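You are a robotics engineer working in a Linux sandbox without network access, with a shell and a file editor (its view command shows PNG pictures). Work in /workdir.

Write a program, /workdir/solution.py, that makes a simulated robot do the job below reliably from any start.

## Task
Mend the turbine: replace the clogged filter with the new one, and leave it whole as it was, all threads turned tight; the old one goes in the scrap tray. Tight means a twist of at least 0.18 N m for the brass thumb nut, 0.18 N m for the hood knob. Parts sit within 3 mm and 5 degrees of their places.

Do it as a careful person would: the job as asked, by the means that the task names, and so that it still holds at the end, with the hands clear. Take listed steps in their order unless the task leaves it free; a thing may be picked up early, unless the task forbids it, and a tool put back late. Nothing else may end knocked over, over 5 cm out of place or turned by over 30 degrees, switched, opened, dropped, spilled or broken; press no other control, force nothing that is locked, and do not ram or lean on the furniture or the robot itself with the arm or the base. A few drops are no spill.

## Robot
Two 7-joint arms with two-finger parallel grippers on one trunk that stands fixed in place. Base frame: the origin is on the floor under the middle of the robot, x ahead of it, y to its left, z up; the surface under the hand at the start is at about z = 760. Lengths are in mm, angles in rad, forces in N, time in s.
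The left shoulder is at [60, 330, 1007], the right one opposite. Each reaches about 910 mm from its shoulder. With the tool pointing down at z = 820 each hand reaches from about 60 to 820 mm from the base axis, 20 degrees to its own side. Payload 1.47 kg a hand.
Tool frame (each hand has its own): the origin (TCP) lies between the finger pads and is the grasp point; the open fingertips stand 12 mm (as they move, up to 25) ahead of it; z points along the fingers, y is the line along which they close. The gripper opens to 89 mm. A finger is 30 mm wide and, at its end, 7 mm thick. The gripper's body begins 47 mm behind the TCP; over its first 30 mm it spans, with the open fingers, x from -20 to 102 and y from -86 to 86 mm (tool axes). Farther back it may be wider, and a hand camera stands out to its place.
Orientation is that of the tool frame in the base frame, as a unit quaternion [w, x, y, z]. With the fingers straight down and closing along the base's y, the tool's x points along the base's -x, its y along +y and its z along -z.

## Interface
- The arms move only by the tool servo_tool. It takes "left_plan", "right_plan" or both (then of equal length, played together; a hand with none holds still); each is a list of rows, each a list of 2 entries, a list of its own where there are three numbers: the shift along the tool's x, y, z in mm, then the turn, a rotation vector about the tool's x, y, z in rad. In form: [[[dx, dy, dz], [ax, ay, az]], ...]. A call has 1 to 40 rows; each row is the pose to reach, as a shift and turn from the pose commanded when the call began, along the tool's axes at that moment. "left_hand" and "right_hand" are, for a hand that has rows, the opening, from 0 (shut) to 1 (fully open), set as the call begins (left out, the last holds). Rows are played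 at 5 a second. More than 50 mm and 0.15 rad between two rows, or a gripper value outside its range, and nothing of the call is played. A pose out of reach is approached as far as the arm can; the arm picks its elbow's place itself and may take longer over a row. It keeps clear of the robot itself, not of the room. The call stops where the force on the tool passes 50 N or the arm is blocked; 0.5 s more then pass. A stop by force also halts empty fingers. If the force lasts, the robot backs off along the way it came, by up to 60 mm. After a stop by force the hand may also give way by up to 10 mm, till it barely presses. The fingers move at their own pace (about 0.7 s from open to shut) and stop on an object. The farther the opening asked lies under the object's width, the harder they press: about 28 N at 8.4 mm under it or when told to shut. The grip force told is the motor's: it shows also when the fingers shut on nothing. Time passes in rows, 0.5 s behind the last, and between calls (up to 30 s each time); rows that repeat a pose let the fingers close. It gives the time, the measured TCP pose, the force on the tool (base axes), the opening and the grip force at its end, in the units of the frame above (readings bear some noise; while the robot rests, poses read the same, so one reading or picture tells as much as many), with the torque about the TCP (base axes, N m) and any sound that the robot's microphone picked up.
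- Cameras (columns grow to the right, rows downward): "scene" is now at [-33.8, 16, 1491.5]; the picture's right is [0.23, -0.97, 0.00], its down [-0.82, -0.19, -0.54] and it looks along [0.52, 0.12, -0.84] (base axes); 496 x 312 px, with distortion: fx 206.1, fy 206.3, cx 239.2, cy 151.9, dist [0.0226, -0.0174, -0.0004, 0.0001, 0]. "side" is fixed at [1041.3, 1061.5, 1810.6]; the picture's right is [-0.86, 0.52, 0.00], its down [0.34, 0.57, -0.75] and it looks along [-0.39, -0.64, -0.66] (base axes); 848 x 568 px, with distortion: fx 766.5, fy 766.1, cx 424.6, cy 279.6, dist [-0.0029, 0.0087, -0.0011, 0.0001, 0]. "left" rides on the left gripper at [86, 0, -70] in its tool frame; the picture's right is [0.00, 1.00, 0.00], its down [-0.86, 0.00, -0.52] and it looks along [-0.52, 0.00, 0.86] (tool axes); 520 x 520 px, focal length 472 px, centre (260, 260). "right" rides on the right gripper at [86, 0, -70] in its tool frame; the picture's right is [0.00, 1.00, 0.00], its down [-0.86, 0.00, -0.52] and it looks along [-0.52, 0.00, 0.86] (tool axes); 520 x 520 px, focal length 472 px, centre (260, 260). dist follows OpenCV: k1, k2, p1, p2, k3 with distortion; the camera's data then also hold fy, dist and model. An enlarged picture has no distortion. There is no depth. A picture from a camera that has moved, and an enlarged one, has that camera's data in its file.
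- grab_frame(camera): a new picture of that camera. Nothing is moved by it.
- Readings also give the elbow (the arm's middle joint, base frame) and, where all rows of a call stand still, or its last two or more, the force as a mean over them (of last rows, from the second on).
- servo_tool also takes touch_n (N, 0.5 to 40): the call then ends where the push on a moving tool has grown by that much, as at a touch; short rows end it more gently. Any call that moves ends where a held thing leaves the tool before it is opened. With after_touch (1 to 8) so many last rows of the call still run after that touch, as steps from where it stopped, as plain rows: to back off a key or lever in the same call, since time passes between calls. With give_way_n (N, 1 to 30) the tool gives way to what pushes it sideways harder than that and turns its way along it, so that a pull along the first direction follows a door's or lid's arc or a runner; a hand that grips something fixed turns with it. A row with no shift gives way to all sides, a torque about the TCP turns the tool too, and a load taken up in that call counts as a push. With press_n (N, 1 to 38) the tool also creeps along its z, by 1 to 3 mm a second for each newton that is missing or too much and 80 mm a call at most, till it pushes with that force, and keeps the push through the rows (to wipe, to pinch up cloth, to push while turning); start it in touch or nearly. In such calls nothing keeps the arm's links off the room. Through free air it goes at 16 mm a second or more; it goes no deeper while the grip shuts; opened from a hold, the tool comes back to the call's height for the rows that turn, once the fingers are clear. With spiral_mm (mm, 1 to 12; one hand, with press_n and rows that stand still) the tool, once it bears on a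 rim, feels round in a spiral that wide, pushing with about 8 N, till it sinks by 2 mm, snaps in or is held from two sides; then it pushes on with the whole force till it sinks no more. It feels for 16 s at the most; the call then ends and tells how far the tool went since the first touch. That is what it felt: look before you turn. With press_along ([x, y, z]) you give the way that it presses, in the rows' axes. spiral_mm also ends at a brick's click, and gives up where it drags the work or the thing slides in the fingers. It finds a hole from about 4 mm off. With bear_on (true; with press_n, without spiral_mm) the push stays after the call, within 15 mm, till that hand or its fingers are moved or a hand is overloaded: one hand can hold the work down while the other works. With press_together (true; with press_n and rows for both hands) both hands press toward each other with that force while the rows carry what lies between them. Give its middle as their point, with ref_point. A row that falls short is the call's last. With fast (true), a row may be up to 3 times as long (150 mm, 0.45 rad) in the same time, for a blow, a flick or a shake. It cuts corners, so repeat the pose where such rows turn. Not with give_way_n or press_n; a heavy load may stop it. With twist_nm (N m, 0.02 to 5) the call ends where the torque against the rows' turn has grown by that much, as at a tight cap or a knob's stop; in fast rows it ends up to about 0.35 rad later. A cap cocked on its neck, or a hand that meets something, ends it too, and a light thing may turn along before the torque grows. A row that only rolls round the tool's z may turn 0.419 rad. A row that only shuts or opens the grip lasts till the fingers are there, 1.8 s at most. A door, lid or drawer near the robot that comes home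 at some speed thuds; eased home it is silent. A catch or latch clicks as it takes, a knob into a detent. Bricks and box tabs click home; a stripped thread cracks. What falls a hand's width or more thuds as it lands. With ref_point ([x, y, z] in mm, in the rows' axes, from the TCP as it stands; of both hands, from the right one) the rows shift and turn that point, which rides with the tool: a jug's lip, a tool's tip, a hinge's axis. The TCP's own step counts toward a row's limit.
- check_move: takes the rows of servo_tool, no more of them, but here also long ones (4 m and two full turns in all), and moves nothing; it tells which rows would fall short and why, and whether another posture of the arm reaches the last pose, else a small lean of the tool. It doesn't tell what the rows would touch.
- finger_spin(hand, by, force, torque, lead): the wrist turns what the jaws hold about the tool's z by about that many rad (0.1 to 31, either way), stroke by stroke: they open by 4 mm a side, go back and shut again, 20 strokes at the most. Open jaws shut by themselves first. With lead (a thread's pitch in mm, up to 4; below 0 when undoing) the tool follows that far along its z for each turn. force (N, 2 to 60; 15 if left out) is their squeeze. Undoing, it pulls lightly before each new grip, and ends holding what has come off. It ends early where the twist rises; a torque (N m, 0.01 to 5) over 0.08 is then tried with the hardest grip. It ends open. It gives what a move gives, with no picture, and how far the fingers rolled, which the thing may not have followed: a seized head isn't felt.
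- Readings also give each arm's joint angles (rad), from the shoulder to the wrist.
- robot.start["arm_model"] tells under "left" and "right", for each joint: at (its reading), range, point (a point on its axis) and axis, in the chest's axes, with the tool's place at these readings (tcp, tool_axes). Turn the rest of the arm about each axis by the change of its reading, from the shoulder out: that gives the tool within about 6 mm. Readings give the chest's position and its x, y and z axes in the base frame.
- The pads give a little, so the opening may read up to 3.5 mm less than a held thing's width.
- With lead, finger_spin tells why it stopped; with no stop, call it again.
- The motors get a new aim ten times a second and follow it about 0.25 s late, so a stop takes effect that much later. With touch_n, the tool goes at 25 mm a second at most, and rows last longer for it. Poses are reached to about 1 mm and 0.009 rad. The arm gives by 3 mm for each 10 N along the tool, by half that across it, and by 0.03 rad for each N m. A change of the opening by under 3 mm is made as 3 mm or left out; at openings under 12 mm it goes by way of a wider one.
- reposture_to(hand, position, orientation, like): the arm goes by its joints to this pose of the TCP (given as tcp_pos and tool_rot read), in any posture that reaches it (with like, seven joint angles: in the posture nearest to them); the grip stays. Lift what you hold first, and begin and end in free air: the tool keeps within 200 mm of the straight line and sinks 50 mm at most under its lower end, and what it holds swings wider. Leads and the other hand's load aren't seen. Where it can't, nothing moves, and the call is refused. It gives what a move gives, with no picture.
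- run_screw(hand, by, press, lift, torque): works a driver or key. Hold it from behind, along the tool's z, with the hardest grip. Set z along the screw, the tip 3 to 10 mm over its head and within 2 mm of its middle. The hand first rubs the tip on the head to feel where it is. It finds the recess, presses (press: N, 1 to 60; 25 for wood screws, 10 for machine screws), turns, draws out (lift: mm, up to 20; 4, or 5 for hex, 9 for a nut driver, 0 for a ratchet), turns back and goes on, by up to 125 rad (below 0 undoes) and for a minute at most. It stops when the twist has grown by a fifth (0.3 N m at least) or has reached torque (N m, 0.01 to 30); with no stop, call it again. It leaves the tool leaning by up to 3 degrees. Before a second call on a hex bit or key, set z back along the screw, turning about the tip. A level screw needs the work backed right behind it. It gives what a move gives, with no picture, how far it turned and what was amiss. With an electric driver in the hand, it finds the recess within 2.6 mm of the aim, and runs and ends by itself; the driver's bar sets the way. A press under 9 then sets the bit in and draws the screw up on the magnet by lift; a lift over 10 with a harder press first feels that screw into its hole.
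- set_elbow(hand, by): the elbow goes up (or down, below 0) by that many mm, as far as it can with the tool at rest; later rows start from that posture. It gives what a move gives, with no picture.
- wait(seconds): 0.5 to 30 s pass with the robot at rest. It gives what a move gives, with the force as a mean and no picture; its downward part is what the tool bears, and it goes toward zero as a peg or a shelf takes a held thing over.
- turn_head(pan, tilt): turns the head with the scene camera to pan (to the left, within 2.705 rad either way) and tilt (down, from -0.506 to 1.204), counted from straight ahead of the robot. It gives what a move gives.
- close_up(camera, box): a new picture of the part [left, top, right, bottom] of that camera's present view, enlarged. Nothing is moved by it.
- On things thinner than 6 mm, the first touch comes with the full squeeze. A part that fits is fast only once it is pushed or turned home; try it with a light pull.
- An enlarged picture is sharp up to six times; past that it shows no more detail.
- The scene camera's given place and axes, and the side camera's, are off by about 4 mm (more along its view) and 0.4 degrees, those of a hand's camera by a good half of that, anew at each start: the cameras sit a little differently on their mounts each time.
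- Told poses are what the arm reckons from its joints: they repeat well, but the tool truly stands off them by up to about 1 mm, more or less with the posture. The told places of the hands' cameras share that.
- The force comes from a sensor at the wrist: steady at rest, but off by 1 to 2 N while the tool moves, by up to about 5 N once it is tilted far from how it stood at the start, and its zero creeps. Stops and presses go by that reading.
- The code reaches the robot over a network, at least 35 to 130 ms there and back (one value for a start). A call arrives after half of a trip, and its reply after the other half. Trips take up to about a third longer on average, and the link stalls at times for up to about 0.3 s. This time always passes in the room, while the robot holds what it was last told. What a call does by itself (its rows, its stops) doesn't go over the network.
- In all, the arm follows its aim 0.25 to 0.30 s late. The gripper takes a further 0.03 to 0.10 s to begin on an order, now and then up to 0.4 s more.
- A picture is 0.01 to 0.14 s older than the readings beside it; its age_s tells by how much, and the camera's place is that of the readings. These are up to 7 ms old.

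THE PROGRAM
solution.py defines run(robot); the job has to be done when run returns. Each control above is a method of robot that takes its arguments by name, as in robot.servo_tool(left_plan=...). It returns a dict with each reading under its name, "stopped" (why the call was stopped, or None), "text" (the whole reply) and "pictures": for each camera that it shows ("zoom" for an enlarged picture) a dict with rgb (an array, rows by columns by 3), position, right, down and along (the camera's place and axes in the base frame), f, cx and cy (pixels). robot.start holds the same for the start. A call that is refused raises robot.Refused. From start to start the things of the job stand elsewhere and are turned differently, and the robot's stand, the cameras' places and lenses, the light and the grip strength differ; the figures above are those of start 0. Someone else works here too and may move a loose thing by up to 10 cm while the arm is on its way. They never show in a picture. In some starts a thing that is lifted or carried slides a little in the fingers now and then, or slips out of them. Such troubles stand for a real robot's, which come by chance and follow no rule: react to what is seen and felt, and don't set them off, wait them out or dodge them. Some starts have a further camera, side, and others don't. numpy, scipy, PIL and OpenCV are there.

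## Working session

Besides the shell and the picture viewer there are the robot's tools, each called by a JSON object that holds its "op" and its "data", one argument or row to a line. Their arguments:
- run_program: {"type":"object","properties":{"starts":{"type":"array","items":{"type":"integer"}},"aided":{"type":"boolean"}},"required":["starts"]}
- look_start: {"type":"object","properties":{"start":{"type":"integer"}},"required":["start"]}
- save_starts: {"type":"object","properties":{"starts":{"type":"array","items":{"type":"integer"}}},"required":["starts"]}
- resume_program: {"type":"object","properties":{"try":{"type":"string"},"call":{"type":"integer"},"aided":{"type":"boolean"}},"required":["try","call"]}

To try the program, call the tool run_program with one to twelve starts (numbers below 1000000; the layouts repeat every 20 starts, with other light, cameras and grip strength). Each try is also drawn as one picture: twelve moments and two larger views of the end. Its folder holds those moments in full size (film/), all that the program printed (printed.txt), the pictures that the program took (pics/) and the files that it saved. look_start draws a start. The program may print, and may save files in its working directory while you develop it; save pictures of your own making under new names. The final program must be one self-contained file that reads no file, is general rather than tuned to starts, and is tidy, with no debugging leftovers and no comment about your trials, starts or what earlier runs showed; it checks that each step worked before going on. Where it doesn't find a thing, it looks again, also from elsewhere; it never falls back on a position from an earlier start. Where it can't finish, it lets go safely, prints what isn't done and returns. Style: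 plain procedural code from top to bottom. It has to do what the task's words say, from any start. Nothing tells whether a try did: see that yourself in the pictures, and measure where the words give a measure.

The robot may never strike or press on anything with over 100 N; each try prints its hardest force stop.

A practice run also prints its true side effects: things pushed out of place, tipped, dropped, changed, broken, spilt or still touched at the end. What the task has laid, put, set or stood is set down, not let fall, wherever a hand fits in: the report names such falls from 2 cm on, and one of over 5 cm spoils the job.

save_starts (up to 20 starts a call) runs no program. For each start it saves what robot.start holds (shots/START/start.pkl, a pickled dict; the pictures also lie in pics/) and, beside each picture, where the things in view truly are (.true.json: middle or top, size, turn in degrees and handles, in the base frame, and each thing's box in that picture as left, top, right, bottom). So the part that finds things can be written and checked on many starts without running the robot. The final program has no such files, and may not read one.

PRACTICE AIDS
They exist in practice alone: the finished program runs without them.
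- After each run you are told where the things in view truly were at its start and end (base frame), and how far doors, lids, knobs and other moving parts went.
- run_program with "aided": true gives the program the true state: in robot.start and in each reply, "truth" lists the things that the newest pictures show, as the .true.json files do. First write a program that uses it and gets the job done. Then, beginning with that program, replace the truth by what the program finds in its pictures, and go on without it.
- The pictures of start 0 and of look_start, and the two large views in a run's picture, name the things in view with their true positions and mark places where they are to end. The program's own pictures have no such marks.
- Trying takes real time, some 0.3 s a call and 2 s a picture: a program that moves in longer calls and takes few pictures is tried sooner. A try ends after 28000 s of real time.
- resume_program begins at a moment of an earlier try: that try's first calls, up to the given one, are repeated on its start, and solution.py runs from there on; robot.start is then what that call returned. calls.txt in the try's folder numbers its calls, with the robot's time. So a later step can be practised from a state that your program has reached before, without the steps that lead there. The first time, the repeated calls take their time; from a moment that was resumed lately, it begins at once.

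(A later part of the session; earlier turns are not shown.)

View /workdir/v1.png

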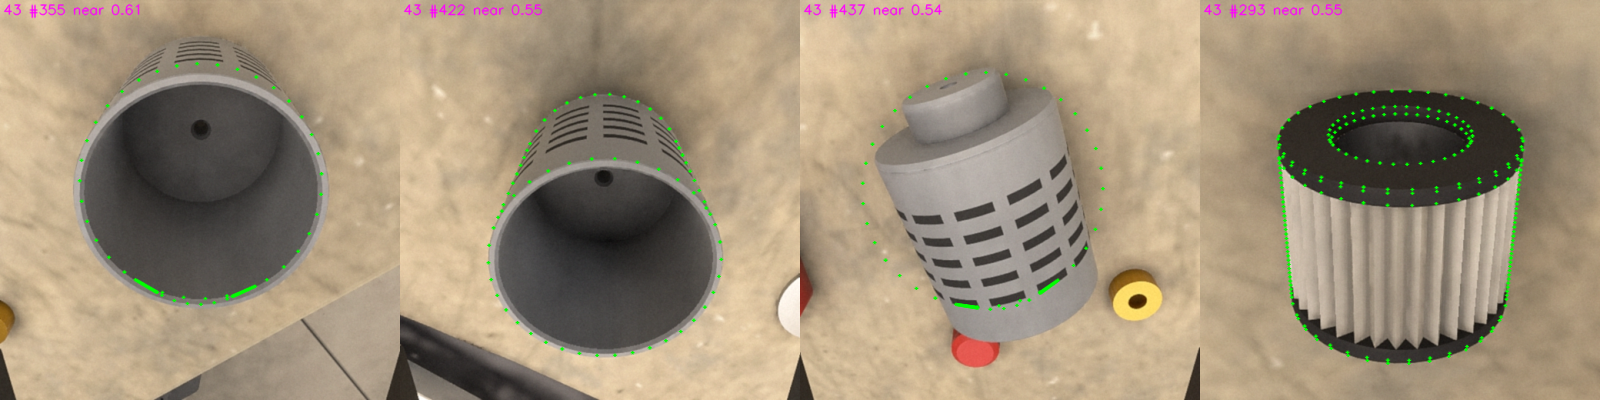

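```bash
cd /workdir; ls; ls dev src; cat src/a_head*; cat src/b_see*
```

```text
__pycache__
dev
g_scene.png
old
pics
runs
shots
solution.py
src
start0
v1.png
v2.png
dev:
base.py
build.sh
e1.py
e2.py
e3.py
ed.py
evheld.py
full.py
mont.py
p_topple.py
probe.py
prof.py
rec.py
refit.py
resume.py
routes.py
see.py
show.sh
summ.py
t1.py
t2.py
t3.py
t3b.py
t4.py
tune.py
tune2.py
tune3.py
tune4.py
util.py
vis.py

src:
a_head.py
b_see.py
c_arm.py
d_find.py
e_job.py
"""Mend the spray turbine: swap its clogged filter for the new one.

One hand takes the stack apart (knob, hood, nut, plate, filter), parks the parts on bare table, stands the old
filter in the scrap tray and builds the stack up again on the new filter. Things are found by fitting their
outlines to the edges in a picture. A part that slips or is moved is looked for, stood up and taken again.
Lengths are in mm, angles in rad, places in the base frame.
"""
from itertools import product

import cv2
import numpy as np
from scipy.ndimage import distance_transform_edt, label
from scipy.optimize import least_squares
from scipy.sparse import csr_matrix
from scipy.sparse.csgraph import dijkstra
from scipy.spatial import cKDTree
from scipy.spatial.transform import Rotation

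UP = np.array([0.0, 0.0, 1.0])
TABLE, TRAY_FLOOR, DECK, STUD_TIP, RACK_TOP = 760.0, 764.0, 835.0, 942.0, 970.0
SHOULDERS = {'left': np.array([60.0, 330.0]), 'right': np.array([60.0, -330.0])}
CAMERA = np.array([86.0, 0.0, -70.0])  # this and the next two in the tool's axes
FINGERTIPS = np.array([(-15, 0, 25), (15, 0, 25)])
BODY = np.array([(-20, 0, -28), (-36, 0, -47), (-53, 0, -75), (103, 0, -47)])  # corners that come lowest in a lean
PADS = 19.0  # how far ahead of the TCP a part is gripped
FULL_OPENING = 89.0
HOVER = 18.0  # how high a part is carried over the table
LEANS = (-1.35, 0.75)  # how far the tool may lean, camera up and camera down
TWIST = 0.3  # N m, well over the 0.18 that counts as tight

# Turned shapes as corners (radius, height), from the foot round the outside to the top.
FILTER = [(16, 0), (27.55, 0), (27.85, 1.2), (27.85, 41.6), (27.85, 44.3), (27.55, 45), (16.4, 45), (16, 43.2)]
PLATE = [(4.5, 0), (27.75, 0), (27.75, 3), (11.9, 3), (11.9, 12.5), (11.4, 14), (4.5, 14)]
NUT = [(5.28, 0), (13.6, 0), (13.6, 12.8), (5.28, 12.8)]
HOOD = [(0, 0), (37.5, 0), (37.05, 84.15), (19.8, 84.15), (19.8, 96.65), (18.95, 99), (3.62, 99)]
KNOB = [(3.6, 0), (14.6, 0), (14.45, 13.9), (10.95, 17), (0, 17)]
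STUD_END = [(0, -8), (3, -8), (3, -1), (2, 0), (0, 0)]
HOOD_AND_KNOB = HOOD[:-1] + [(radius, level + 99) for radius, level in KNOB[1:]]

# seat: level of the foot when fitted; waist: how high over its foot it is gripped, and its width there;
# tilts: the ways it can come to rest; even: it looks the same either way up; thread: the length of its thread.
STANDING, LYING, PROPPED, INVERTED = 0.0, np.pi / 2, 2.47, np.pi
PARTS = {
    'old filter': dict(shape=FILTER, seat=839.0, waist=(39.5, 55.7), tilts=(STANDING, LYING), even=True),
    'new filter': dict(shape=FILTER, seat=839.0, waist=(39.5, 55.7), tilts=(STANDING, LYING), even=True, colour='grey'),
    'plate': dict(shape=PLATE, seat=884.0, waist=(10.0, 23.4), tilts=(STANDING, INVERTED), colour='grey'),
    'nut': dict(shape=NUT, seat=898.0, waist=(7.5, 27.5), tilts=(STANDING, LYING), even=True, colour='brass',
                pitch=1.25, thread=9.0),
    'hood': dict(shape=HOOD, seat=835.0, waist=(91.0, 39.6), tilts=(STANDING, LYING, PROPPED, INVERTED), colour='grey'),
    'knob': dict(shape=KNOB, seat=934.0, waist=(8.0, 29.3), tilts=(STANDING, LYING, INVERTED), colour='red',
                 pitch=1.0, thread=6.0),
}

# Straight edges of the other things, about their own middles.
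CASE_EDGES = [(-59, -79, 834), (59, -79, 834), (59, 79, 834), (-59, 79, 834), (-59, -79, 834)]
TRAY_EDGES = [(-54, -49, 785), (54, -49, 785), (54, 49, 785), (-54, 49, 785), (-54, -49, 785)]
LEAFLET_EDGES = [(96, -210, 761), (-96, -210, 761), (52, -210, 1025), (52, 210, 1025), (-96, 210, 761),
                 (-96, -210, 761)]

S = {}  # what is known of the arm and of the bench


class Setback(Exception):
    """A step did not work as it should."""
#DEV-BEGIN
import pickle, time, copy
LOG = open('log.txt', 'w'); REC = []; SNAP = {}
np.set_printoptions(suppress=True, precision=2, linewidth=250)
TRUE = {'old filter': 'clogged filter', 'new filter': 'new filter', 'plate': 'filter plate', 'nut': 'brass thumb nut', 'hood': 'filter hood', 'knob': 'hood knob', 'case': 'spray turbine'}
def note(*a):
    print('#%d %.0fs' % (S.get('calls', 0), S['reading']['clock']), *[round(float(x), 2) if isinstance(x, (float, np.floating)) else x for x in a], file=LOG, flush=True)
def truth(name):
    for t in S.get('truth', []):
        if t['name'] == TRUE.get(name) and 'centre' in t:
            return 'TRUE %s tilt %s z %s' % (t['centre'], t['tilt'], t['foot_top_z'])
    return ''
def record(tag, name, pic, result, support, **more):
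    REC.append(dict(call=pic['call'], tag=tag, name=name, result=np.array(result), support=support, pose=measured(), mount=S['mount'].copy(), truth=S.get('truth'), stud=np.array(S.get('stud', 0)), head=pic.get('head'), **more))
    pickle.dump(REC, open('records.pkl', 'wb'))
    note(tag, name, 'pic', pic['call'], np.array(result), 'support', support, truth(name))
def dump():
    pickle.dump((SNAP, S.get('map')), open('snap.pkl', 'wb'))
class Spy:
    def __init__(self, robot): self.robot, self.start, self.Refused = robot, robot.start, robot.Refused
    def __getattr__(self, name):
        def call(**kw):
            SNAP[S.get('calls', 0)] = copy.deepcopy({k: v for k, v in S.items() if k not in ('robot', 'reading', 'map', 'head view', 'truth')})
            r = getattr(self.robot, name)(**kw); S['calls'] = S.get('calls', 0) + 1
            if r.get('pictures'):
                S['truth'] = r.get('truth', [])
                for p in r['pictures'].values(): p['call'] = S['calls']
            if name in ('servo_tool', 'finger_spin', 'wait') and 'hand' in S:
                h = S['hand']
                extra = {k: v for k, v in r.items() if not k.startswith(('left', 'right', 'chest', 'head', 'text', 'pictures', 'truth', 'clock', 'stopped', 'arm_model'))}
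                print('   #%d %.0fs' % (S['calls'], r['clock']), name[:5], {k: v for k, v in kw.items() if not k.endswith(('plan', 'hand'))} or '', r[h + '_tcp_pos'], 'j7 %.2f' % r[h + '_joint angles'][6], 'F', r[h + '_ft_force'], 'Tz', r[h + '_wrist_torque'][2], 'w', r[h + '_width'], (r['stopped'] or '')[:120], extra or '', file=LOG, flush=True)
            return r
        return call
#DEV-END


# ---------------------------------------------------------------- shapes
# The place of a part is (x, y, z of its middle, tilt of its axis, bearing toward which its top is tilted).

def radius_of(shape):
    return max(radius for radius, _ in shape)


def height_of(shape):
    return max(level for _, level in shape)


def girth_of(shape):
    """The level and the width of a shape's widest stretch."""
    levels = [level for radius, level in shape if radius > radius_of(shape) - 0.6]
    return (min(levels) + max(levels)) / 2, 2 * radius_of(shape)


def rise_of(shape, tilt):
    """How high the middle of a tilted shape is over its lowest point."""
    return max(radius * abs(np.sin(tilt)) + (height_of(shape) / 2 - level) * np.cos(tilt) for radius, level in shape)


def axis_of(place):
    tilt, bearing = place[..., 3], place[..., 4]
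    return np.stack([np.sin(tilt) * np.cos(bearing), np.sin(tilt) * np.sin(bearing), np.cos(tilt)], -1)


def standing(shape, foot):
    return np.r_[foot + height_of(shape) / 2 * UP, STANDING, 0.0]


def around(xy, radius, *levels):
    """Points on level circles."""
    angles = np.arange(12) * np.pi / 6
    return np.array([[xy[0] + radius * np.cos(a), xy[1] + radius * np.sin(a), z] for a in angles for z in levels])


def shell(shape, place):
    """Points on the rims of a turned shape."""
    rims = np.vstack([around((0, 0), radius, level) for radius, level in shape])
    return place[:3] + Rotation.from_euler('yz', place[3:]).apply(rims - height_of(shape) / 2 * UP)


def grid(centre, span, step):
    axes = [c + s * np.arange(-np.ceil(w / s), np.ceil(w / s) + 1) for c, w, s in np.broadcast(centre, span, step)]
    return np.stack(np.meshgrid(*axes, indexing='ij'), -1).reshape(-1, len(axes))


def turned_outline(shape, feet, axes, eye, count=36):
    """Rims and flanks of a turned shape at many places: points, tangents, and which of them the eye sees."""
    corners = np.array(shape, float)
    bore = max(corners[0, 0], corners[-1, 0])
    sides = np.roll(corners, -1, 0) - corners
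    axes = np.broadcast_to(axes, feet.shape)
    high = ((eye - feet) * axes).sum(1, keepdims=True)
    toward = eye - feet - high * axes
    far = np.linalg.norm(toward, axis=1, keepdims=True) + 1e-6
    curves = []
    for (radius, level), after, before in zip(corners, sides, np.roll(sides, 1, 0)):
        angle = (np.arange(count) + 0.5) * 2 * np.pi / count
        faces = [side[1] * (far * np.cos(angle) - radius) > side[0] * (high - level) for side in (after, before)]
        if radius <= bore:
            seen = faces[0 if level == corners[0, 1] else 1] & (radius > 0)
        elif before[0] * after[1] > before[1] * after[0]:
            seen = faces[0] | faces[1]
        else:
            seen = faces[0] & faces[1]
        curves.append(np.broadcast_arrays(angle, radius, level, seen, False))
        if abs(after[0]) < 0.5 and after[1] > 5:
            dots = count // 4 if abs(axes[0, 2]) > 0.85 else int(count * after[1] / height_of(shape))
            angle = np.arccos(np.minimum(radius / far, 1)) * np.repeat([-1, 1], dots)
            along = np.tile(np.arange(dots) + 0.5, 2) / dots
            curves.append(np.broadcast_arrays(angle, radius + after[0] * along, level + after[1] * along,
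                                              far > radius, True))
    columns = [np.hstack(column) for column in zip(*curves)]
    angle, radius, level, seen, flank = (column[:, columns[3].any(0)] for column in columns)
    x, y = radius * np.cos(angle), radius * np.sin(angle)
    for disc_radius, disc_level in corners[corners[:, 0] > bore]:
        share = (disc_level - level) / (high - level + 1e-9)
        passes = np.hypot(x + share * (far - x), y - share * y) > disc_radius - 0.1
        seen &= (radius == bore) | passes | (share <= 0) | (share > 1)
    basis = np.stack([toward / far, np.cross(axes, toward / far), axes], 1)
    tangents = np.stack([-y / radius * ~flank, x / radius * ~flank, flank], -1)
    return feet[:, None] + np.stack([x, y, level], -1) @ basis, tangents @ basis, seen


def straight_outline(edges, places, count=24):
    """The same for a chain of straight edges at many places (x, y, turn)."""
    corners = np.array(edges, float)
    ways = np.diff(corners, axis=0)
    points = (corners[:-1, None] + ways[:, None] * ((np.arange(count) + 0.5) / count)[:, None]).reshape(-1, 3)
    tangents = np.repeat(ways / np.linalg.norm(ways, axis=1, keepdims=True), count, 0)
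    turns = Rotation.from_rotvec(-places[:, 2:] * UP).as_matrix()
    return points @ turns + (places * [1, 1, 0])[:, None], tangents @ turns, np.ones((len(places), len(points)), bool)


# ---------------------------------------------------------------- fitting outlines to pictures

def project(pic, points):
    offset = np.asarray(points, float) - pic['position']
    scale = pic['f'] / np.maximum(offset @ pic['along'], 1.0)
    return np.stack([pic['cx'] - 0.5 + scale * (offset @ pic['right']),
                     pic['cy'] - 0.5 + scale * (offset @ pic['down'])], -1)


def sample(image, pixels):
    pixels = pixels.astype(np.float32)
    return cv2.remap(image, pixels[..., 0], pixels[..., 1], cv2.INTER_LINEAR)


def log_colour(pic):
    """Logarithms of red, green and blue, with the picture's brightness and colour cast taken out."""
    logs = np.log(cv2.GaussianBlur(pic['rgb'].astype(np.float32), (0, 0), 1.3) + 12)
    return logs - np.median(logs, (0, 1))


def colour_mask(pic, colour):
    red, green, blue = np.moveaxis(log_colour(pic), -1, 0)
    masks = {'blue': blue - red > 0.4, 'red': (red - green > 0.35) & (red + blue - 2 * green > 0.35),
             'brass': np.minimum(red, green) - blue > 0.35}
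    masks['grey'] = ~(masks['red'] | masks['blue'] | masks['brass'])
    return masks[colour].astype(np.float32)


def coloured_patch(pic, colour, level, size, near, span):
    """The middle of the fullest square of this colour at this level, and how full it is."""
    cells = grid([*near[:2], level], (span, span, 0), 5.0)
    side = round(len(cells) ** 0.5)
    plan = sample(colour_mask(pic, colour), project(pic, cells.reshape(side, side, 3)))
    share = cv2.blur(plan, (size // 5, size // 5), borderType=cv2.BORDER_CONSTANT)
    return cells[share.argmax(), :2], share.max()


def edge_field(pic, blur):
    """For each pixel the doubled direction of its edge, as a vector whose length tells how clear the edge is."""
    key = ('edges', round(2 * np.log2(max(blur, 1.0))))
    if key not in pic:
        blur = 2 ** (key[1] / 2)
        smooth = cv2.GaussianBlur(16 * np.sqrt(pic['rgb'].astype(np.float32) + 4), (0, 0), blur)
        du, dv = (cv2.Sobel(smooth, -1, *order) * blur / 8 for order in ((1, 0), (0, 1)))
        uu, vv, uv = (du * du).mean(2), (dv * dv).mean(2), (du * dv).mean(2)
        strength = np.sqrt(uu + vv)
        gain = (0.6 + 0.4 * strength / (strength + 12)) / (uu + vv + 1)
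        pic[key] = np.dstack([(uu - vv) * gain, 2 * uv * gain]).astype(np.float32)
    return pic[key]


def edge_support(pic, outline, blur):
    """For each outline, about the share of it that lies along edges of the picture."""
    points, tangents, seen = outline
    pixels = project(pic, points)
    du, dv = np.moveaxis(project(pic, points + 0.2 * tangents) - pixels, -1, 0)
    shown = seen & (pixels > 1).all(-1) & (pixels < np.subtract(pic['rgb'].shape[1::-1], 2)).all(-1)
    field = sample(edge_field(pic, blur), pixels)
    match = (field[..., 0] * (dv * dv - du * du) - field[..., 1] * 2 * du * dv) / (du * du + dv * dv + 1e-12)
    return (match * shown).sum(1) / np.maximum(shown.sum(1), 0.7 * seen.sum(1) + 1)


def fit(pic, model, centre, span, step, weight=None):
    """Search the model's parameters from coarse to fine; return the best ones and their support.

    The weight, if given, tells beforehand how plausible each guess is."""
    step = np.broadcast_to(step, len(centre)).astype(float)
    depth = np.linalg.norm(model(np.array([centre], float))[0][0].mean(0) - pic['position'])
    guesses = grid(centre, span, step)
    while True:
        support = weight(guesses) if weight else np.ones(len(guesses))
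        pixels = step[0] * pic['f'] / depth
        plausible = np.flatnonzero(support)
        for first in range(0, len(plausible), 1500):
            batch = plausible[first:first + 1500]
            support[batch] *= edge_support(pic, model(guesses[batch]), pixels / 2)
        best = guesses[np.argsort(-support)[:60]]
        if pixels < 0.5:
            return best[0], support.max()
        step = step / 2
        neighbours = best[:, None] + grid(0, step * (np.asarray(span) > 0), step)
        guesses = np.unique(neighbours.reshape(-1, len(step)).round(6), axis=0)


def fit_upright(pic, shape, near, span, rise=0.0):
    """The foot of an upright turned shape, up to span beside near and up to rise over or under it."""
    step = min(span / 4, radius_of(shape) / 7)
    return fit(pic, lambda feet: turned_outline(shape, feet, UP, pic['position']), near, (span, span, rise), step)


def fit_floating(pic, shape, near, span):
    """The foot of an upright turned shape whose distance is told by its size."""
    middle = near + height_of(shape) / 2 * UP - pic['position']
    ray = middle / np.linalg.norm(middle)
    basis = np.array([pic['right'], np.cross(ray, pic['right']), ray])
    step = radius_of(shape) / 20
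    best, support = fit(pic, lambda shifts: turned_outline(shape, near + shifts @ basis, UP, pic['position']),
                        np.zeros(3), (span, span, 8), (step, step, 4))
    return near + best @ basis, support


def fit_straight(pic, edges, near, span, turn_span):
    """Place and turn of a thing with straight edges."""
    step = min(span / 4, 6.0)
    size = np.abs(np.array(edges)[:, :2]).max()
    return fit(pic, lambda places: straight_outline(edges, places), near, (span, span, turn_span),
               (step, step, step / size))


def fit_resting(pic, name, near, span):
    """The place of a part that rests on the bench in any of its ways, up to span from near."""
    part, shape = PARTS[name], PARTS[name]['shape']
    taken = [(place[:2], radius_of(PARTS[other]['shape'])) for other, place in S['loose'].items() if other != name]
    tint = np.ones(pic['rgb'].shape[:2], np.float32)
    if 'colour' in part:
        size = radius_of(shape) * pic['f'] / np.linalg.norm(np.r_[near[:2], TABLE] - pic['position'])
        share = cv2.GaussianBlur(colour_mask(pic, part['colour']), (0, 0), size / 2)
        tint = np.clip(5 * share - (2.5 if part['colour'] == 'grey' else 0.5), 0, 1)

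    def places(guesses):
        levels = surface(guesses[:, :2]) + rise_of(shape, tilt)
        return np.c_[guesses[:, :2], levels, np.full(len(guesses), tilt), guesses[:, 2]]

    def model(guesses):
        middles = places(guesses)
        axes = axis_of(middles)
        return turned_outline(shape, middles[:, :3] - height_of(shape) / 2 * axes, axes, pic['position'])

    def weight(guesses):
        spots = guesses[:, :2]
        free = [np.linalg.norm(spots - xy, axis=1) > r + 4 for xy, r in taken + [(S['stud'], 6)]]
        free += [spots[:, 0] > S['edge'], spots[:, 0] < S['racks'], ~within(spots, S['leaflet'], (70, 210))]
        column, row = np.round(project(pic, places(guesses)[:, :3])).astype(int).T
        shown = (column >= 0) & (column < tint.shape[1]) & (row >= 0) & (row < tint.shape[0])
        nearness = 1 - 0.0015 * np.linalg.norm(spots - near[:2], axis=1)
        return np.all(free + [shown], 0) * tint[row * shown, column * shown] * nearness

    best, best_support = None, -1.0
    for tilt in part['tilts']:
        step = min(span / 5, radius_of(shape) / (5 if STANDING < tilt < INVERTED else 7))
        spans = (span, span, np.pi * (STANDING < tilt < INVERTED))
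        guess, support = fit(pic, model, (*near[:2], 0.0), spans, (step, step, 0.2), weight)
        note('      tilt', tilt, guess, support) #DEV
        if support > 1.15 * best_support:
            best, best_support = places(guess[None])[0], support
        if support > 0.6:
            break
    if part.get('even') and axis_of(best) @ axis_of(S['loose'][name]) < -0.1:
        best[3:] = np.pi - best[3], best[4] + np.pi
    return best, best_support


def fit_held(pic, pose, name):
    """The middle of an upright part between the fingers, in the tool's axes, and its pitch toward the camera."""
    shape, axes = PARTS[name]['shape'], attitude(pose)
    height = height_of(shape)
    top = np.array([S['grip'][0][0], 0, S['grip'][0][2] - height / 2])
    ray = (top - CAMERA) / np.linalg.norm(top - CAMERA)
    basis = np.array([[ray[2], 0, -ray[0]], [0, 1, 0], ray])

    def in_tool(guesses):
        pitch = guesses[:, 3]
        axis = np.stack([np.sin(pitch), 0 * pitch, -np.cos(pitch)], -1)
        return top + guesses[:, :3] @ basis - height * axis, axis

    def model(guesses):
        feet, part_axes = in_tool(guesses)
        return turned_outline(shape, pose[:3] + feet @ axes.T, part_axes @ axes.T, pic['position'])

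    pitch = np.clip(S['grip'][1], -0.3, 0.3)
    best, support = fit(pic, model, (0, 0, 0, pitch), (10, 0.8, 12, 0.36), (0.8, 0.8, 3.0, 0.06))
    foot, axis = in_tool(best[None])
    record('held', name, pic, np.r_[best[:3] @ basis, best[3]], support, foot=pose[:3] + axes @ foot[0], axis=axes @ axis[0]) #DEV
    return (foot[0] + height / 2 * axis[0], best[3]), support
```

```bash
cd /workdir; cat src/c_arm*; cat src/d_find*
```

```text
# ---------------------------------------------------------------- the arm
# A pose is (x, y, z, bearing, lean about x, lean about y) of a tool that points down; the bearing is the
# direction in which its camera stands out.

def leaning(position, bearing, lean=0.0):
    return np.r_[position, bearing, -lean * np.sin(bearing), lean * np.cos(bearing)]


def raised(pose, by):
    return pose + [0, 0, by, 0, 0, 0]


def turned(pose, by):
    return pose + [0, 0, 0, by, 0, 0]


def attitude(pose):
    turn = Rotation.from_rotvec([pose[4], pose[5], 0]) * Rotation.from_rotvec(pose[3] * UP)
    return turn.as_matrix() * [1, -1, -1]


def heading(place):
    """The bearing at which the wrist is in the middle of its travel."""
    x, y = place[:2] - SHOULDERS[S['hand']]
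    return np.arctan2(y, x)


def stud_pose(z, turn=0.0):
    return leaning([*S['stud'], z], heading(S['stud']) + turn)


def spare_reach(pose):
    """How much farther the arm could stretch or fold at this pose."""
    wrist = pose[:3] - 247 * attitude(pose)[:, 2]
    out = np.linalg.norm(wrist[:2] - SHOULDERS[S['hand']])
    return min(649 - np.hypot(out - 76, wrist[2] - 1007), out - 180)


def lowest(pose, corners):
    return pose[2] + (corners @ attitude(pose)[2]).min()


def reading(name):
    return S['reading'][S['hand'] + '_' + name]


def measured():
    position = np.array(reading('tcp_pos'), float)
    turn = Rotation.from_quat(np.roll(reading('tool_rot'), -1)).as_matrix() * [1, -1, -1]
    lean = np.cross(UP, turn[:, 2]) / np.sinc(np.arccos(min(turn[2, 2], 1.0)) / np.pi)
    bearing = (Rotation.from_rotvec(-lean) * Rotation.from_matrix(turn)).as_rotvec()[2]
    rough = heading(position) + reading('joint angles')[6] * (1 if S['hand'] == 'left' else -1)
    return np.r_[position, bearing + 2 * np.pi * round((rough - bearing) / (2 * np.pi)), lean[:2]]


def use_hand(hand):
    S['hand'] = hand
    S['pose'] = measured()


def move(*goals, step=40.0, settle=0, **options):
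    """Go through the goals on straight lines. True if the arm got there, False if a touch or twist ended the move."""
    path = [S['pose']]
    for goal in goals:
        way = goal - path[-1]
        rows = int(max(np.linalg.norm(way[:3]) / step, np.linalg.norm(way[3:]) / 0.14)) + 1
        path += list(np.linspace(path[-1], goal, rows + 1)[1:])
    path += path[-1:] * settle
    for first in range(1, len(path), 40):
        start, poses = S['pose'], path[first:first + 40]
        back = attitude(start).T
        plan = [[(back @ (pose - start)[:3]).tolist(), Rotation.from_matrix(back @ attitude(pose)).as_rotvec().tolist()]
                for pose in poses]
        S['reading'] = S['robot'].servo_tool(**{S['hand'] + '_plan': plan}, **options)
        stop, reached = S['reading']['stopped'], measured()
        S['pose'] = poses[-1].copy()
        if stop and "row's line" in stop and np.allclose(np.delete(start, 2), np.delete(poses[-1], 2), atol=0.01):
            S['pose'][2] = reached[2]
        elif stop or 'spiral_mm' in options or np.linalg.norm((reached - S['pose'])[:3]) > 6:
            S['pose'] = reached
        elif 'press_n' in options:
            S['pose'][2] = reached[2]
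        elif not options:
            S['pose'] += (reached - S['pose']) * [0.5, 0.5, 0.5, 0.3, 0.3, 0.3]
        check_hold()
        if stop and not {'touch_n', 'twist_nm', 'spiral_mm'} & set(options):
            raise Setback('the arm was stopped: ' + stop)
        if stop:
            return False
    return True


def held_place(pose):
    middle, pitch = S['grip']
    x, y, z = attitude(pose) @ [np.sin(pitch), 0, -np.cos(pitch)]
    return np.r_[pose[:3] + attitude(pose) @ middle, np.arctan2(np.hypot(x, y), z), np.arctan2(y, x)]


def held_foot(pose):
    """The level of the held part's lowest point."""
    place = held_place(pose)
    return place[2] - rise_of(PARTS[S['held']]['shape'], place[3])


def check_hold():
    name = S['held']
    if name and (reading('width') < S['width'] - 6 or 'left the tool' in (S['reading']['stopped'] or '')):
        S['held'] = None
        if name not in S['stack']:
            below = held_place(S['pose'])[:2]
            S['loose'][name] = standing(PARTS[name]['shape'], np.r_[below, surface(below)])
        raise Setback('the %s slipped from the fingers' % name)


def set_fingers(opening):
    move(S['pose'], **{S['hand'] + '_hand': min(opening / FULL_OPENING, 1.0)})


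def feel_to(z, force=3.0, step=2.0):
    """Go straight up or down to z; True if the tool met something on the way."""
    return not move(raised(S['pose'], z - S['pose'][2]), step=step, touch_n=force)


def spin(by, pitch, torque):
    """Turn a threaded part stroke by stroke (clockwise if by is positive); return why that ended, if it did."""
    lead = pitch if by > 0 else -pitch
    S['reading'] = S['robot'].finger_spin(hand=S['hand'], by=by, force=15, torque=torque, lead=lead)
    S['pose'] = measured()
    return S['reading']['stopped'] or ''


# ---------------------------------------------------------------- the cameras

def camera_axes(pic):
    return np.c_[pic['right'], pic['down'], pic['along']]


def with_mount(pic, mount):
    """The picture with its camera shifted and turned by the mount's error, given in the camera's axes."""
    axes = camera_axes(pic)
    right, down, along = (axes @ Rotation.from_rotvec(mount[3:]).as_matrix()).T
    return dict(pic, position=pic['position'] + axes @ mount[:3], right=right, down=down, along=along)


def enlarge(camera, view, size, points):
    pixels = project(view, points)
    low = np.clip(pixels.min(0), 0, np.subtract(size, 40))
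    high = np.clip(pixels.max(0), low + 40, size)
    return S['robot'].close_up(camera=camera, box=np.r_[low, high].round().astype(int).tolist())['pictures']['zoom']


def hand_picture(points=None):
    """A picture of the hand camera, enlarged to these points if any are given."""
    if points is None:
        pic = S['robot'].grab_frame(camera=S['hand'])['pictures'][S['hand']]
    else:
        pose = measured()
        axes = attitude(pose)
        view = dict(position=pose[:3] + axes @ CAMERA, right=axes[:, 1], down=axes @ [-0.857, 0, -0.515],
                    along=axes @ [-0.515, 0, 0.857], f=472, cx=260, cy=260)
        pic = enlarge(S['hand'], view, (520, 520), points)
    return with_mount(pic, S['mount'])


def head_picture(points):
    """A picture of the head camera, enlarged to these points."""
    view = S['head view']
    pic = enlarge('scene', view, view['rgb'].shape[1::-1], points)
    pic['head'] = np.array(S['head shift']) #DEV
    return dict(pic, position=pic['position'] + np.r_[S['head shift'], 0])


def turn_head(pan, tilt):
    S['reading'] = S['robot'].turn_head(pan=float(pan), tilt=tilt)
    S['head view'] = S['robot'].grab_frame(camera='scene')['pictures']['scene']


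# ---------------------------------------------------------------- keeping clear of things

def placed(points, place):
    return Rotation.from_rotvec(place[2] * UP).apply(points) + [place[0], place[1], 0]


def within(xy, place, half_sides):
    cos, sin = np.cos(place[2]), np.sin(place[2])
    return (abs((xy - place[:2]) @ [[cos, -sin], [sin, cos]]) < half_sides).all(-1)


def surface(xy):
    """The level of the table, the tray or the turbine at these places."""
    level = np.where(within(xy, S['tray'], (54, 49)), TRAY_FLOOR, TABLE)
    level = np.where(within(xy, np.r_[S['stud'], S['case turn']], (60, 80)), DECK, level)
    distance = np.linalg.norm(xy - S['stud'], axis=-1)
    for name in S['stack']:
        for radius, height in PARTS[name]['shape']:
            level = np.maximum(level, (distance < radius) * (PARTS[name]['seat'] + height))
    return level


def obstacles(skip=None):
    """Points on the upper sides of all that stands on the bench."""
    board = grid([-22, 0, 0], (74, 210, 0), (9.25, 15, 1))
    board[:, 2] = TABLE + (board[:, 0] + 96) * 265 / 148
    case = np.r_[grid([0, 0, DECK], (60, 80, 0), 10), grid([0, 88, 812], (12, 6, 0), 6)]
    clouds = [placed(board, S['leaflet']), placed(case, [*S['stud'], S['case turn']]),
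              straight_outline(TRAY_EDGES, S['tray'][None], 12)[0][0],
              grid([S['racks'], 0, RACK_TOP], (0, 900, 0), 15), around(S['stud'], 4, 900, STUD_TIP)]
    places = {name: standing(PARTS[name]['shape'], np.r_[S['stud'], PARTS[name]['seat']]) for name in S['stack']}
    clouds += [shell(PARTS[name]['shape'], place) for name, place in {**places, **S['loose']}.items() if name != skip]
    return np.vstack(clouds)


def clearance(pose, points, opening, held=None):
    """The least distance from the points to the gripper and its load, taken as boxes that reach far up."""
    half = opening / 2
    boxes = [(-15, 15, half + 8, 25), (-15, 15, half + 15, 11), (-17, 17, half + 26, -5), (-20, 20, half + 41, -28),
             (-36, 36, 47, -47), (0, 103, 16, -47), (-53, 0, 13, -75), (-48, 48, 48, -130)]
    if held:
        shape, (middle, pitch) = PARTS[held]['shape'], S['grip']
        boxes.append((middle[0] - rise_of(shape, pitch + LYING), middle[0] + rise_of(shape, pitch - LYING),
                      radius_of(shape), middle[2] + rise_of(shape, pitch)))
    x, y, z = ((points - pose[:3]) @ attitude(pose)).T
    back, front, side, depth = np.array(boxes, float).T[..., None]
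    gaps = np.maximum([np.maximum(back - x, x - front), abs(y) - side, z - depth], 0)
    return np.linalg.norm(gaps, axis=0).min()


def follow(path):
    """Go along the path, higher where something stands in its way."""
    points = obstacles()
    for pose in path:
        while clearance(pose, points, reading('width'), S['held']) < 12 or lowest(pose, BODY) < TABLE + 12:
            pose[2] += 4
    levels = np.pad(path[:, 2], 1, mode='edge')
    end = path[-1].copy()
    path[:, 2] = np.max([levels[:-2], levels[1:-1], levels[2:]], 0)
    move(*path, end, step=30.0 if S['held'] else 45.0, settle=1)


def travel(goal):
    way = goal - S['pose']
    follow(np.linspace(S['pose'], goal, int(max(np.linalg.norm(way[:2]) / 25, np.linalg.norm(way[3:]) / 0.13)) + 2))


def route(start, goal):
    """A short way across the bench that keeps to bare table, away from its edges and from other things."""
    spots, room = S['map'][:, :2], S['map'][:, 2]
    for name, place in S['loose'].items():
        room = np.minimum(room, np.linalg.norm(spots - place[:2], axis=1) - radius_of(PARTS[name]['shape']))
    risk = 1 + np.clip(radius_of(PARTS[S['held']]['shape']) + 45 - room, 0, 60) / 15
    risk += 10 * (within(spots, S['tray'], (70, 65)) | (spots[:, 0] < S['edge'] + 30))
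    tree = cKDTree(spots)
    here, there = tree.query_pairs(28, output_type='ndarray').T
    costs = np.linalg.norm(spots[here] - spots[there], axis=1) * (risk[here] + risk[there])
    first, last = tree.query([start, goal])[1]
    onward = dijkstra(csr_matrix((costs, (here, there)), [len(spots)] * 2), False, last, True)[1]
    cells = [first]
    while cells[-1] != last:
        cells.append(onward[cells[-1]])
    return np.vstack([start, spots[cells[1:-1]], goal])


def carry(goal):
    """Take the held part to the goal close over bare table, where it would come to no harm if it fell."""
    spots = route(held_place(S['pose'])[:2], held_place(goal)[:2])
    path = np.linspace(S['pose'], goal, max(len(spots), int(np.linalg.norm((goal - S['pose'])[3:]) / 0.13) + 2))
    for pose, share in zip(path[1:-1], np.linspace(0, len(spots) - 1, len(path))[1:]):
        pose[:2] += [np.interp(share, range(len(spots)), column) for column in spots.T] - held_place(pose)[:2]
        pose[2] += TABLE + HOVER - held_foot(pose)
    follow(path)


def roomiest(name, poses, costs):
    """Which of these poses leaves most room to open the fingers round the part, less its cost; and that room."""
    points = obstacles(skip=name)
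    distances = np.linalg.norm(points[:, :2] - poses[0][:2], axis=1)
    points = points[distances <= max(330, distances.min())]
    rooms = [min(clearance(pose, points, S['width'] + 14), spare_reach(raised(pose, 40))) for pose in poses]
    turns = [abs(pose[3] - heading(pose)) for pose in poses]
    best = np.argmax(np.minimum(rooms, 25) + 8 * np.minimum(rooms, 5) - 1.5 * np.array(turns) - costs)
    return best, rooms[best]


def plan_grip(name, place):
    """Choose the grip for a resting part; return its pose and the room round the gripper."""
    shape, axis, upright = PARTS[name]['shape'], axis_of(place), place[3] == STANDING
    level, S['width'] = PARTS[name]['waist'] if upright else girth_of(shape)
    bottom = place[2] - rise_of(shape, place[3])
    turns = np.linspace(-2.6, 2.6, 27)
    if STANDING < place[3] < INVERTED:
        turns = (place[4] - heading(place) + np.array([0, np.pi])) % (2 * np.pi) - np.pi
    poses, grips, costs = [], [], []
    for turn, lean, shift in product(turns[abs(turns) < 2.7], np.arange(-7, 6) * 0.15, (0, -7, 7)):
        pose = leaning(place[:3] + (level - height_of(shape) / 2) * axis, heading(place) + turn, lean)
        axes = attitude(pose)
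        pose[:3] += axes @ [shift, 0, -PADS]
        pose[2] += max(bottom + (level - 6 if upright else 1.5) - lowest(pose, FINGERTIPS), 0)
        if lowest(pose, BODY) > bottom + 4 and (abs(lean) < 0.5 or not upright) and (lean > -0.5 or abs(turn) < 1.3):
            pitch = np.arctan2(axis @ axes[:, 0], -axis @ axes[:, 2])
            poses.append(pose)
            grips.append(((place[:3] - pose[:3]) @ axes, pitch))
            costs.append(2 * abs(shift) + 50 * (abs(lean) if upright else abs(pitch + np.clip(-pitch, -1.2, 0.6))))
    best, room = roomiest(name, poses, costs)
    S['grip'] = grips[best]
    return poses[best], room


def pose_for(spot, bearing):
    """The pose that stands the held part on this spot, as nearly upright as the tool can lean there."""
    middle, pitch = S['grip']
    for lean in np.linspace(np.clip(-pitch, *LEANS), 0, 28):
        pose = leaning(spot + rise_of(PARTS[S['held']]['shape'], pitch + lean) * UP, bearing, lean)
        pose[:3] -= attitude(pose) @ middle
        if lowest(pose, BODY) > spot[2] - 4:
            break
    return raised(pose, max(spot[2] + 4 - lowest(pose, BODY), 0))


def plan_release(spot):
    """The pose for standing the held part on this spot, and the room round the gripper."""
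    widest = 1.0 if S['grip'][1] > 0.5 else 2.6
    poses = [pose_for(spot, heading(spot) + turn) for turn in np.linspace(-widest, widest, 27)]
    best, room = roomiest(S['held'], poses, 0.0)
    return poses[best], room


# ---------------------------------------------------------------- finding things

def park_hand():
    """Take the hand up and aside, out of the head camera's view."""
    aside = np.array([270.0, 520.0 if S['hand'] == 'left' else -520.0, 1200.0])
    up = raised(S['pose'], max(1060.0 - S['pose'][2], 0.0))
    while spare_reach(up) < 10 and up[2] > S['pose'][2]:
        up[2] -= 5
    move(up, leaning(aside, heading(aside)))


def map_bare_table():
    """Map the even surface that the tray stands on: for each cell, how far it extends all round."""
    cells = grid([S['tray'][0], S['tray'][1] - 50, TABLE], (260, 520, 0), 4.0).reshape(131, -1, 3)
    pic = head_picture(cells.reshape(-1, 3))
    colour = sample(log_colour(pic) + 9, project(pic, cells))
    near_tray = abs(np.linalg.norm(cells[..., :2] - S['tray'][:2], axis=2) - 95) < 10
    colour -= np.median(colour[near_tray], 0)
    brightness = colour.mean(2)
    slope = cv2.morphologyEx(brightness, cv2.MORPH_GRADIENT, np.ones((3, 3)))
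    even = (np.linalg.norm(colour - brightness[..., None], axis=2) < 0.07) & (abs(brightness) < 0.35) & (slope < 0.12)
    regions = label(cv2.morphologyEx(cv2.medianBlur(even.astype(np.uint8), 3), cv2.MORPH_OPEN, np.ones((3, 3))))[0]
    table = regions == np.bincount(regions[near_tray & (regions > 0)], minlength=2)[1:].argmax() + 1
    extent = 4 * distance_transform_edt(np.pad(table[1:-1, 1:-1], 1))
    S['map'] = np.dstack([cells[..., :2], extent])[::3, ::3].reshape(-1, 3)
    S['edge'] = cells[extent > 12][:, 0].min() - 12


def survey():
    """Find the turbine, the tray, the leaflet stand and the new filter with the head camera."""
    for pan, tilt in ((0.1, 0.9), (-0.3, 0.8), (0.5, 0.8), (0.1, 0.6), (0.1, 1.1)):
        turn_head(pan, tilt)
        pic = head_picture(around((500, 0), 600, TABLE))
        case, blue = coloured_patch(pic, 'blue', 820, 150, (500, 0), 400)
        tray, red = coloured_patch(pic, 'red', 772, 100, (500, 0), 500)
        if blue < 0.35 or red < 0.7:
            continue
        pic = head_picture(around(case, 130, TABLE, 950))
        stack, stack_support = fit_upright(pic, HOOD_AND_KNOB, np.r_[case, DECK], 50)
        S['stud'] = stack[:2]
        S['case turn'] = fit_straight(pic, CASE_EDGES, [*S['stud'], 0], 5, 1.6)[0][2]
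        S['racks'] = S['stud'][0] + 145
        pic = head_picture(around(tray, 110, TABLE))
        S['tray'], tray_support = fit_straight(pic, TRAY_EDGES, [*tray, 0], 8, 0.8)
        beside = S['stud'] + [0, 390]
        pic = head_picture(around(beside, 300, TABLE, 1030))
        S['leaflet'], leaflet_support = fit_straight(pic, LEAFLET_EDGES, [*beside, 0], 150, 0.4)
        pic = head_picture(around(S['stud'], 270, TABLE, 800))
        spare, filter_support = fit_upright(pic, FILTER, np.r_[S['stud'], TABLE], 300)
        S['loose']['new filter'] = standing(FILTER, spare)
        note('survey', S['stud'], stack_support, S['case turn'], 'tray', S['tray'], tray_support, 'leaflet', S['leaflet'], leaflet_support, 'filter', spare, filter_support) #DEV
        if min(stack_support, tray_support, leaflet_support, filter_support) > 0.35:
            return map_bare_table()
    raise Setback('the turbine, the tray, the leaflet and the new filter were not all seen')


def calibrate():
    """Look at the knob from several sides and heights, and work out how the hand camera truly sits."""
    seen_by_head = S['stud']
    sight_stud()
    seat, sights = PARTS['knob']['seat'], []
    for aside, ahead, z, turn in ((0, 0, 1045, -2.1), (0, 0, 990, -2.1), (0, 0, 990, 0), (45, 0, 1020, 0),
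                                  (-45, 0, 1020, 0), (0, -40, 1000, 0), (0, 0, 1045, 0), (0, 0, 1045, 2.1),
                                  (0, 0, 990, 2.1)):
        pose = stud_pose(z, turn)
        pose[:3] += attitude(pose) @ [ahead, aside, 0]
        if spare_reach(pose) < 5:
            continue
        travel(pose)
        pic = hand_picture(around(S['stud'], 24, seat - 2, seat + 19))
        foot, support = fit_floating(pic, KNOB, np.r_[S['stud'], seat], 6)
        record('calib', 'knob', pic, foot, support) #DEV
        if support > 0.4:
            sights.append((pic, (foot + 14 * UP - pic['position']) @ camera_axes(pic)))
    if len(sights) < 5:
        raise Setback('the hand camera did not see the knob well enough')

    def misses(guess):
        errors = []
        for pic, seen in sights:
            view = with_mount(pic, guess[:6])
            due = ([*guess[6:], seat + 14] - view['position']) @ camera_axes(view)
            errors += [*(due[:2] - seen[:2] * due[2] / seen[2]) / 0.15, (due[2] - seen[2]) / (0.004 * seen[2])]
        return np.r_[errors, guess[:3] / 3, guess[3:6] / 0.005]

    result = least_squares(misses, np.r_[np.zeros(6), S['stud']], loss='soft_l1', x_scale='jac')
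    S['mount'], S['stud'] = result.x[:6], result.x[6:]
    note('mount', S['mount'][:3], S['mount'][3:] * 1000, 'stud', S['stud'], 'res', result.fun[:-6]) #DEV
    shift = S['stud'] - seen_by_head
    if np.linalg.norm(shift) < 25:
        S['head shift'] = shift
        for place in (S['tray'], S['leaflet'], S['map'], S['loose']['new filter']):
            place[..., :2] += shift


def sight_stud():
    """Renew the turbine's place by its case, then by the stud's tip or the knob on it; True if that was seen."""
    set_fingers(FULL_OPENING)
    for turn in (0.0, -1.2, 1.2, 0.0):
        travel(stud_pose(1045.0, turn))
        pic = hand_picture()
        case, support = fit_straight(pic, CASE_EDGES, [*S['stud'], S['case turn']], 120, 0.7)
        record('case', 'case', pic, case, support) #DEV
        if support < 0.3:
            continue
        moved = np.linalg.norm(case[:2] - S['stud'])
        S['stud'], S['case turn'] = case[:2], case[2]
        if moved > 25:
            continue
        travel(stud_pose(995.0, turn))
        pic = hand_picture(around(case, 24, 925, 958))
        if 'knob' in S['stack']:
            place, support = fit_floating(pic, KNOB, np.r_[S['stud'], PARTS['knob']['seat'] + 2], 7)
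        else:
            place, support = fit_upright(pic, STUD_END, np.r_[S['stud'], STUD_TIP], 4)
        record('tip', 'knob' if 'knob' in S['stack'] else 'tip', pic, place, support) #DEV
        if support > 0.35:
            S['stud'] = place[:2]
            return True
    return False


def sight_on_stud(name):
    """The foot of a part that is on the stud, at whatever height; None if it is not there."""
    shape, seat = PARTS[name]['shape'], PARTS[name]['seat']
    play = max(shape[-1][0] - 4, 1.5)
    rise = min((STUD_TIP - seat) / 2, 12.0 if radius_of(shape) > 20 else 24.0)
    for turn in (0.0, 1.2, -1.2):
        travel(stud_pose(995.0, turn))
        pic = hand_picture(around(S['stud'], radius_of(shape) + play + 4, seat, seat + 2 * rise + height_of(shape)))
        foot, support = fit_upright(pic, shape, np.r_[S['stud'], seat + rise], max(play, 2.0), rise + 3)
        record('top', name, pic, foot, support) #DEV
        if support > 0.36:
            return foot
    return None


def look_down(name, spot, turn):
    """Look for the part round this spot with the hand camera, in the part of its view beyond the fingers."""
    bearing = heading(spot) + turn
    pose = leaning([*spot[:2] + 55 * np.array([np.cos(bearing), np.sin(bearing)]), surface(spot[:2]) + 240], bearing)
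    while spare_reach(pose) < 10:
        pose[:3] += 0.02 * (np.r_[SHOULDERS[S['hand']], 1000] - pose[:3])
    set_fingers(FULL_OPENING)
    travel(pose)
    pic = hand_picture()
    place, support = fit_resting(dict(pic, rgb=pic['rgb'][:370]), name, spot, 135)
    record('far', name, pic, place, support, near=S['loose'][name]) #DEV
    return place, support


def scan_bench(name, spots):
    """The places along the bench where the head camera best sees the part."""
    park_hand()
    sightings = []
    for spot in spots:
        pic = head_picture(around(spot, 190, TABLE, TABLE + 100))
        sightings.append(fit_resting(pic, name, spot, 150))
        record('scan', name, pic, *sightings[-1]) #DEV
    return [place for place, support in sorted(sightings, key=lambda sighting: -sighting[1])[:2] if support > 0.2]


def hover_over(name, place):
    """Bring the open fingers just over a place and look closely; True if the part is there."""
    shape = PARTS[name]['shape']
    size = np.hypot(radius_of(shape), height_of(shape) / 2)
    for _ in range(3):
        S['loose'][name] = place
        bottom = surface(place[:2])
        travel(leaning([*place[:2], bottom + 2 * size + 35], plan_grip(name, place)[0][3]))
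        pic = hand_picture(around(place, size + 10, bottom, place[2] + size / 2))
        seen, support = fit_resting(pic, name, place, 14)
        record('near', name, pic, seen, support) #DEV
        if support < 0.36:
            return False
        if np.linalg.norm((seen - place)[:3]) < 8:
            S['loose'][name] = seen
            return True
        place = seen
    return False


def search(name):
    """Find a loose part, first round its last known place, then along the bench."""
    last = S['loose'][name]
    bench = [S['stud'] + [-10, aside] for aside in (0, -240, 240, -480, -720)]
    for stage in ('near', 'scan', 'sweep'):
        if stage == 'near':
            views = [(last, turn) for turn in (0.0, 0.0, 2.1, -2.1)]
        elif stage == 'scan':
            views = [(spot, turn) for spot in scan_bench(name, bench) for turn in (0.0, 1.5)]
        else:
            views = [(spot, turn) for spot in bench[:4] for turn in (0.0, 2.1)]
        for spot, turn in views:
            place, support = look_down(name, spot, turn)
            if support > (0.3 if stage == 'sweep' else 0.18) and hover_over(name, place):
                return
            S['loose'][name] = last
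    raise Setback('the %s was not found' % name)


def gauge_held():
    """See how the held part sits in the fingers; False if it is not nearly upright in them."""
    name, pose = S['held'], measured()
    if abs(S['grip'][1]) > 0.5:
        return False
    shape = PARTS[name]['shape']
    x, y, z = held_place(pose)[:3]
    pic = hand_picture(around((x, y), radius_of(shape) + 8, z - height_of(shape) / 2 - 6, z + height_of(shape) / 2 + 3))
    grip, support = fit_held(pic, pose, name)
    if support > 0.3:
        S['grip'] = grip
    return support > 0.3 and abs(grip[1]) < 0.2
```

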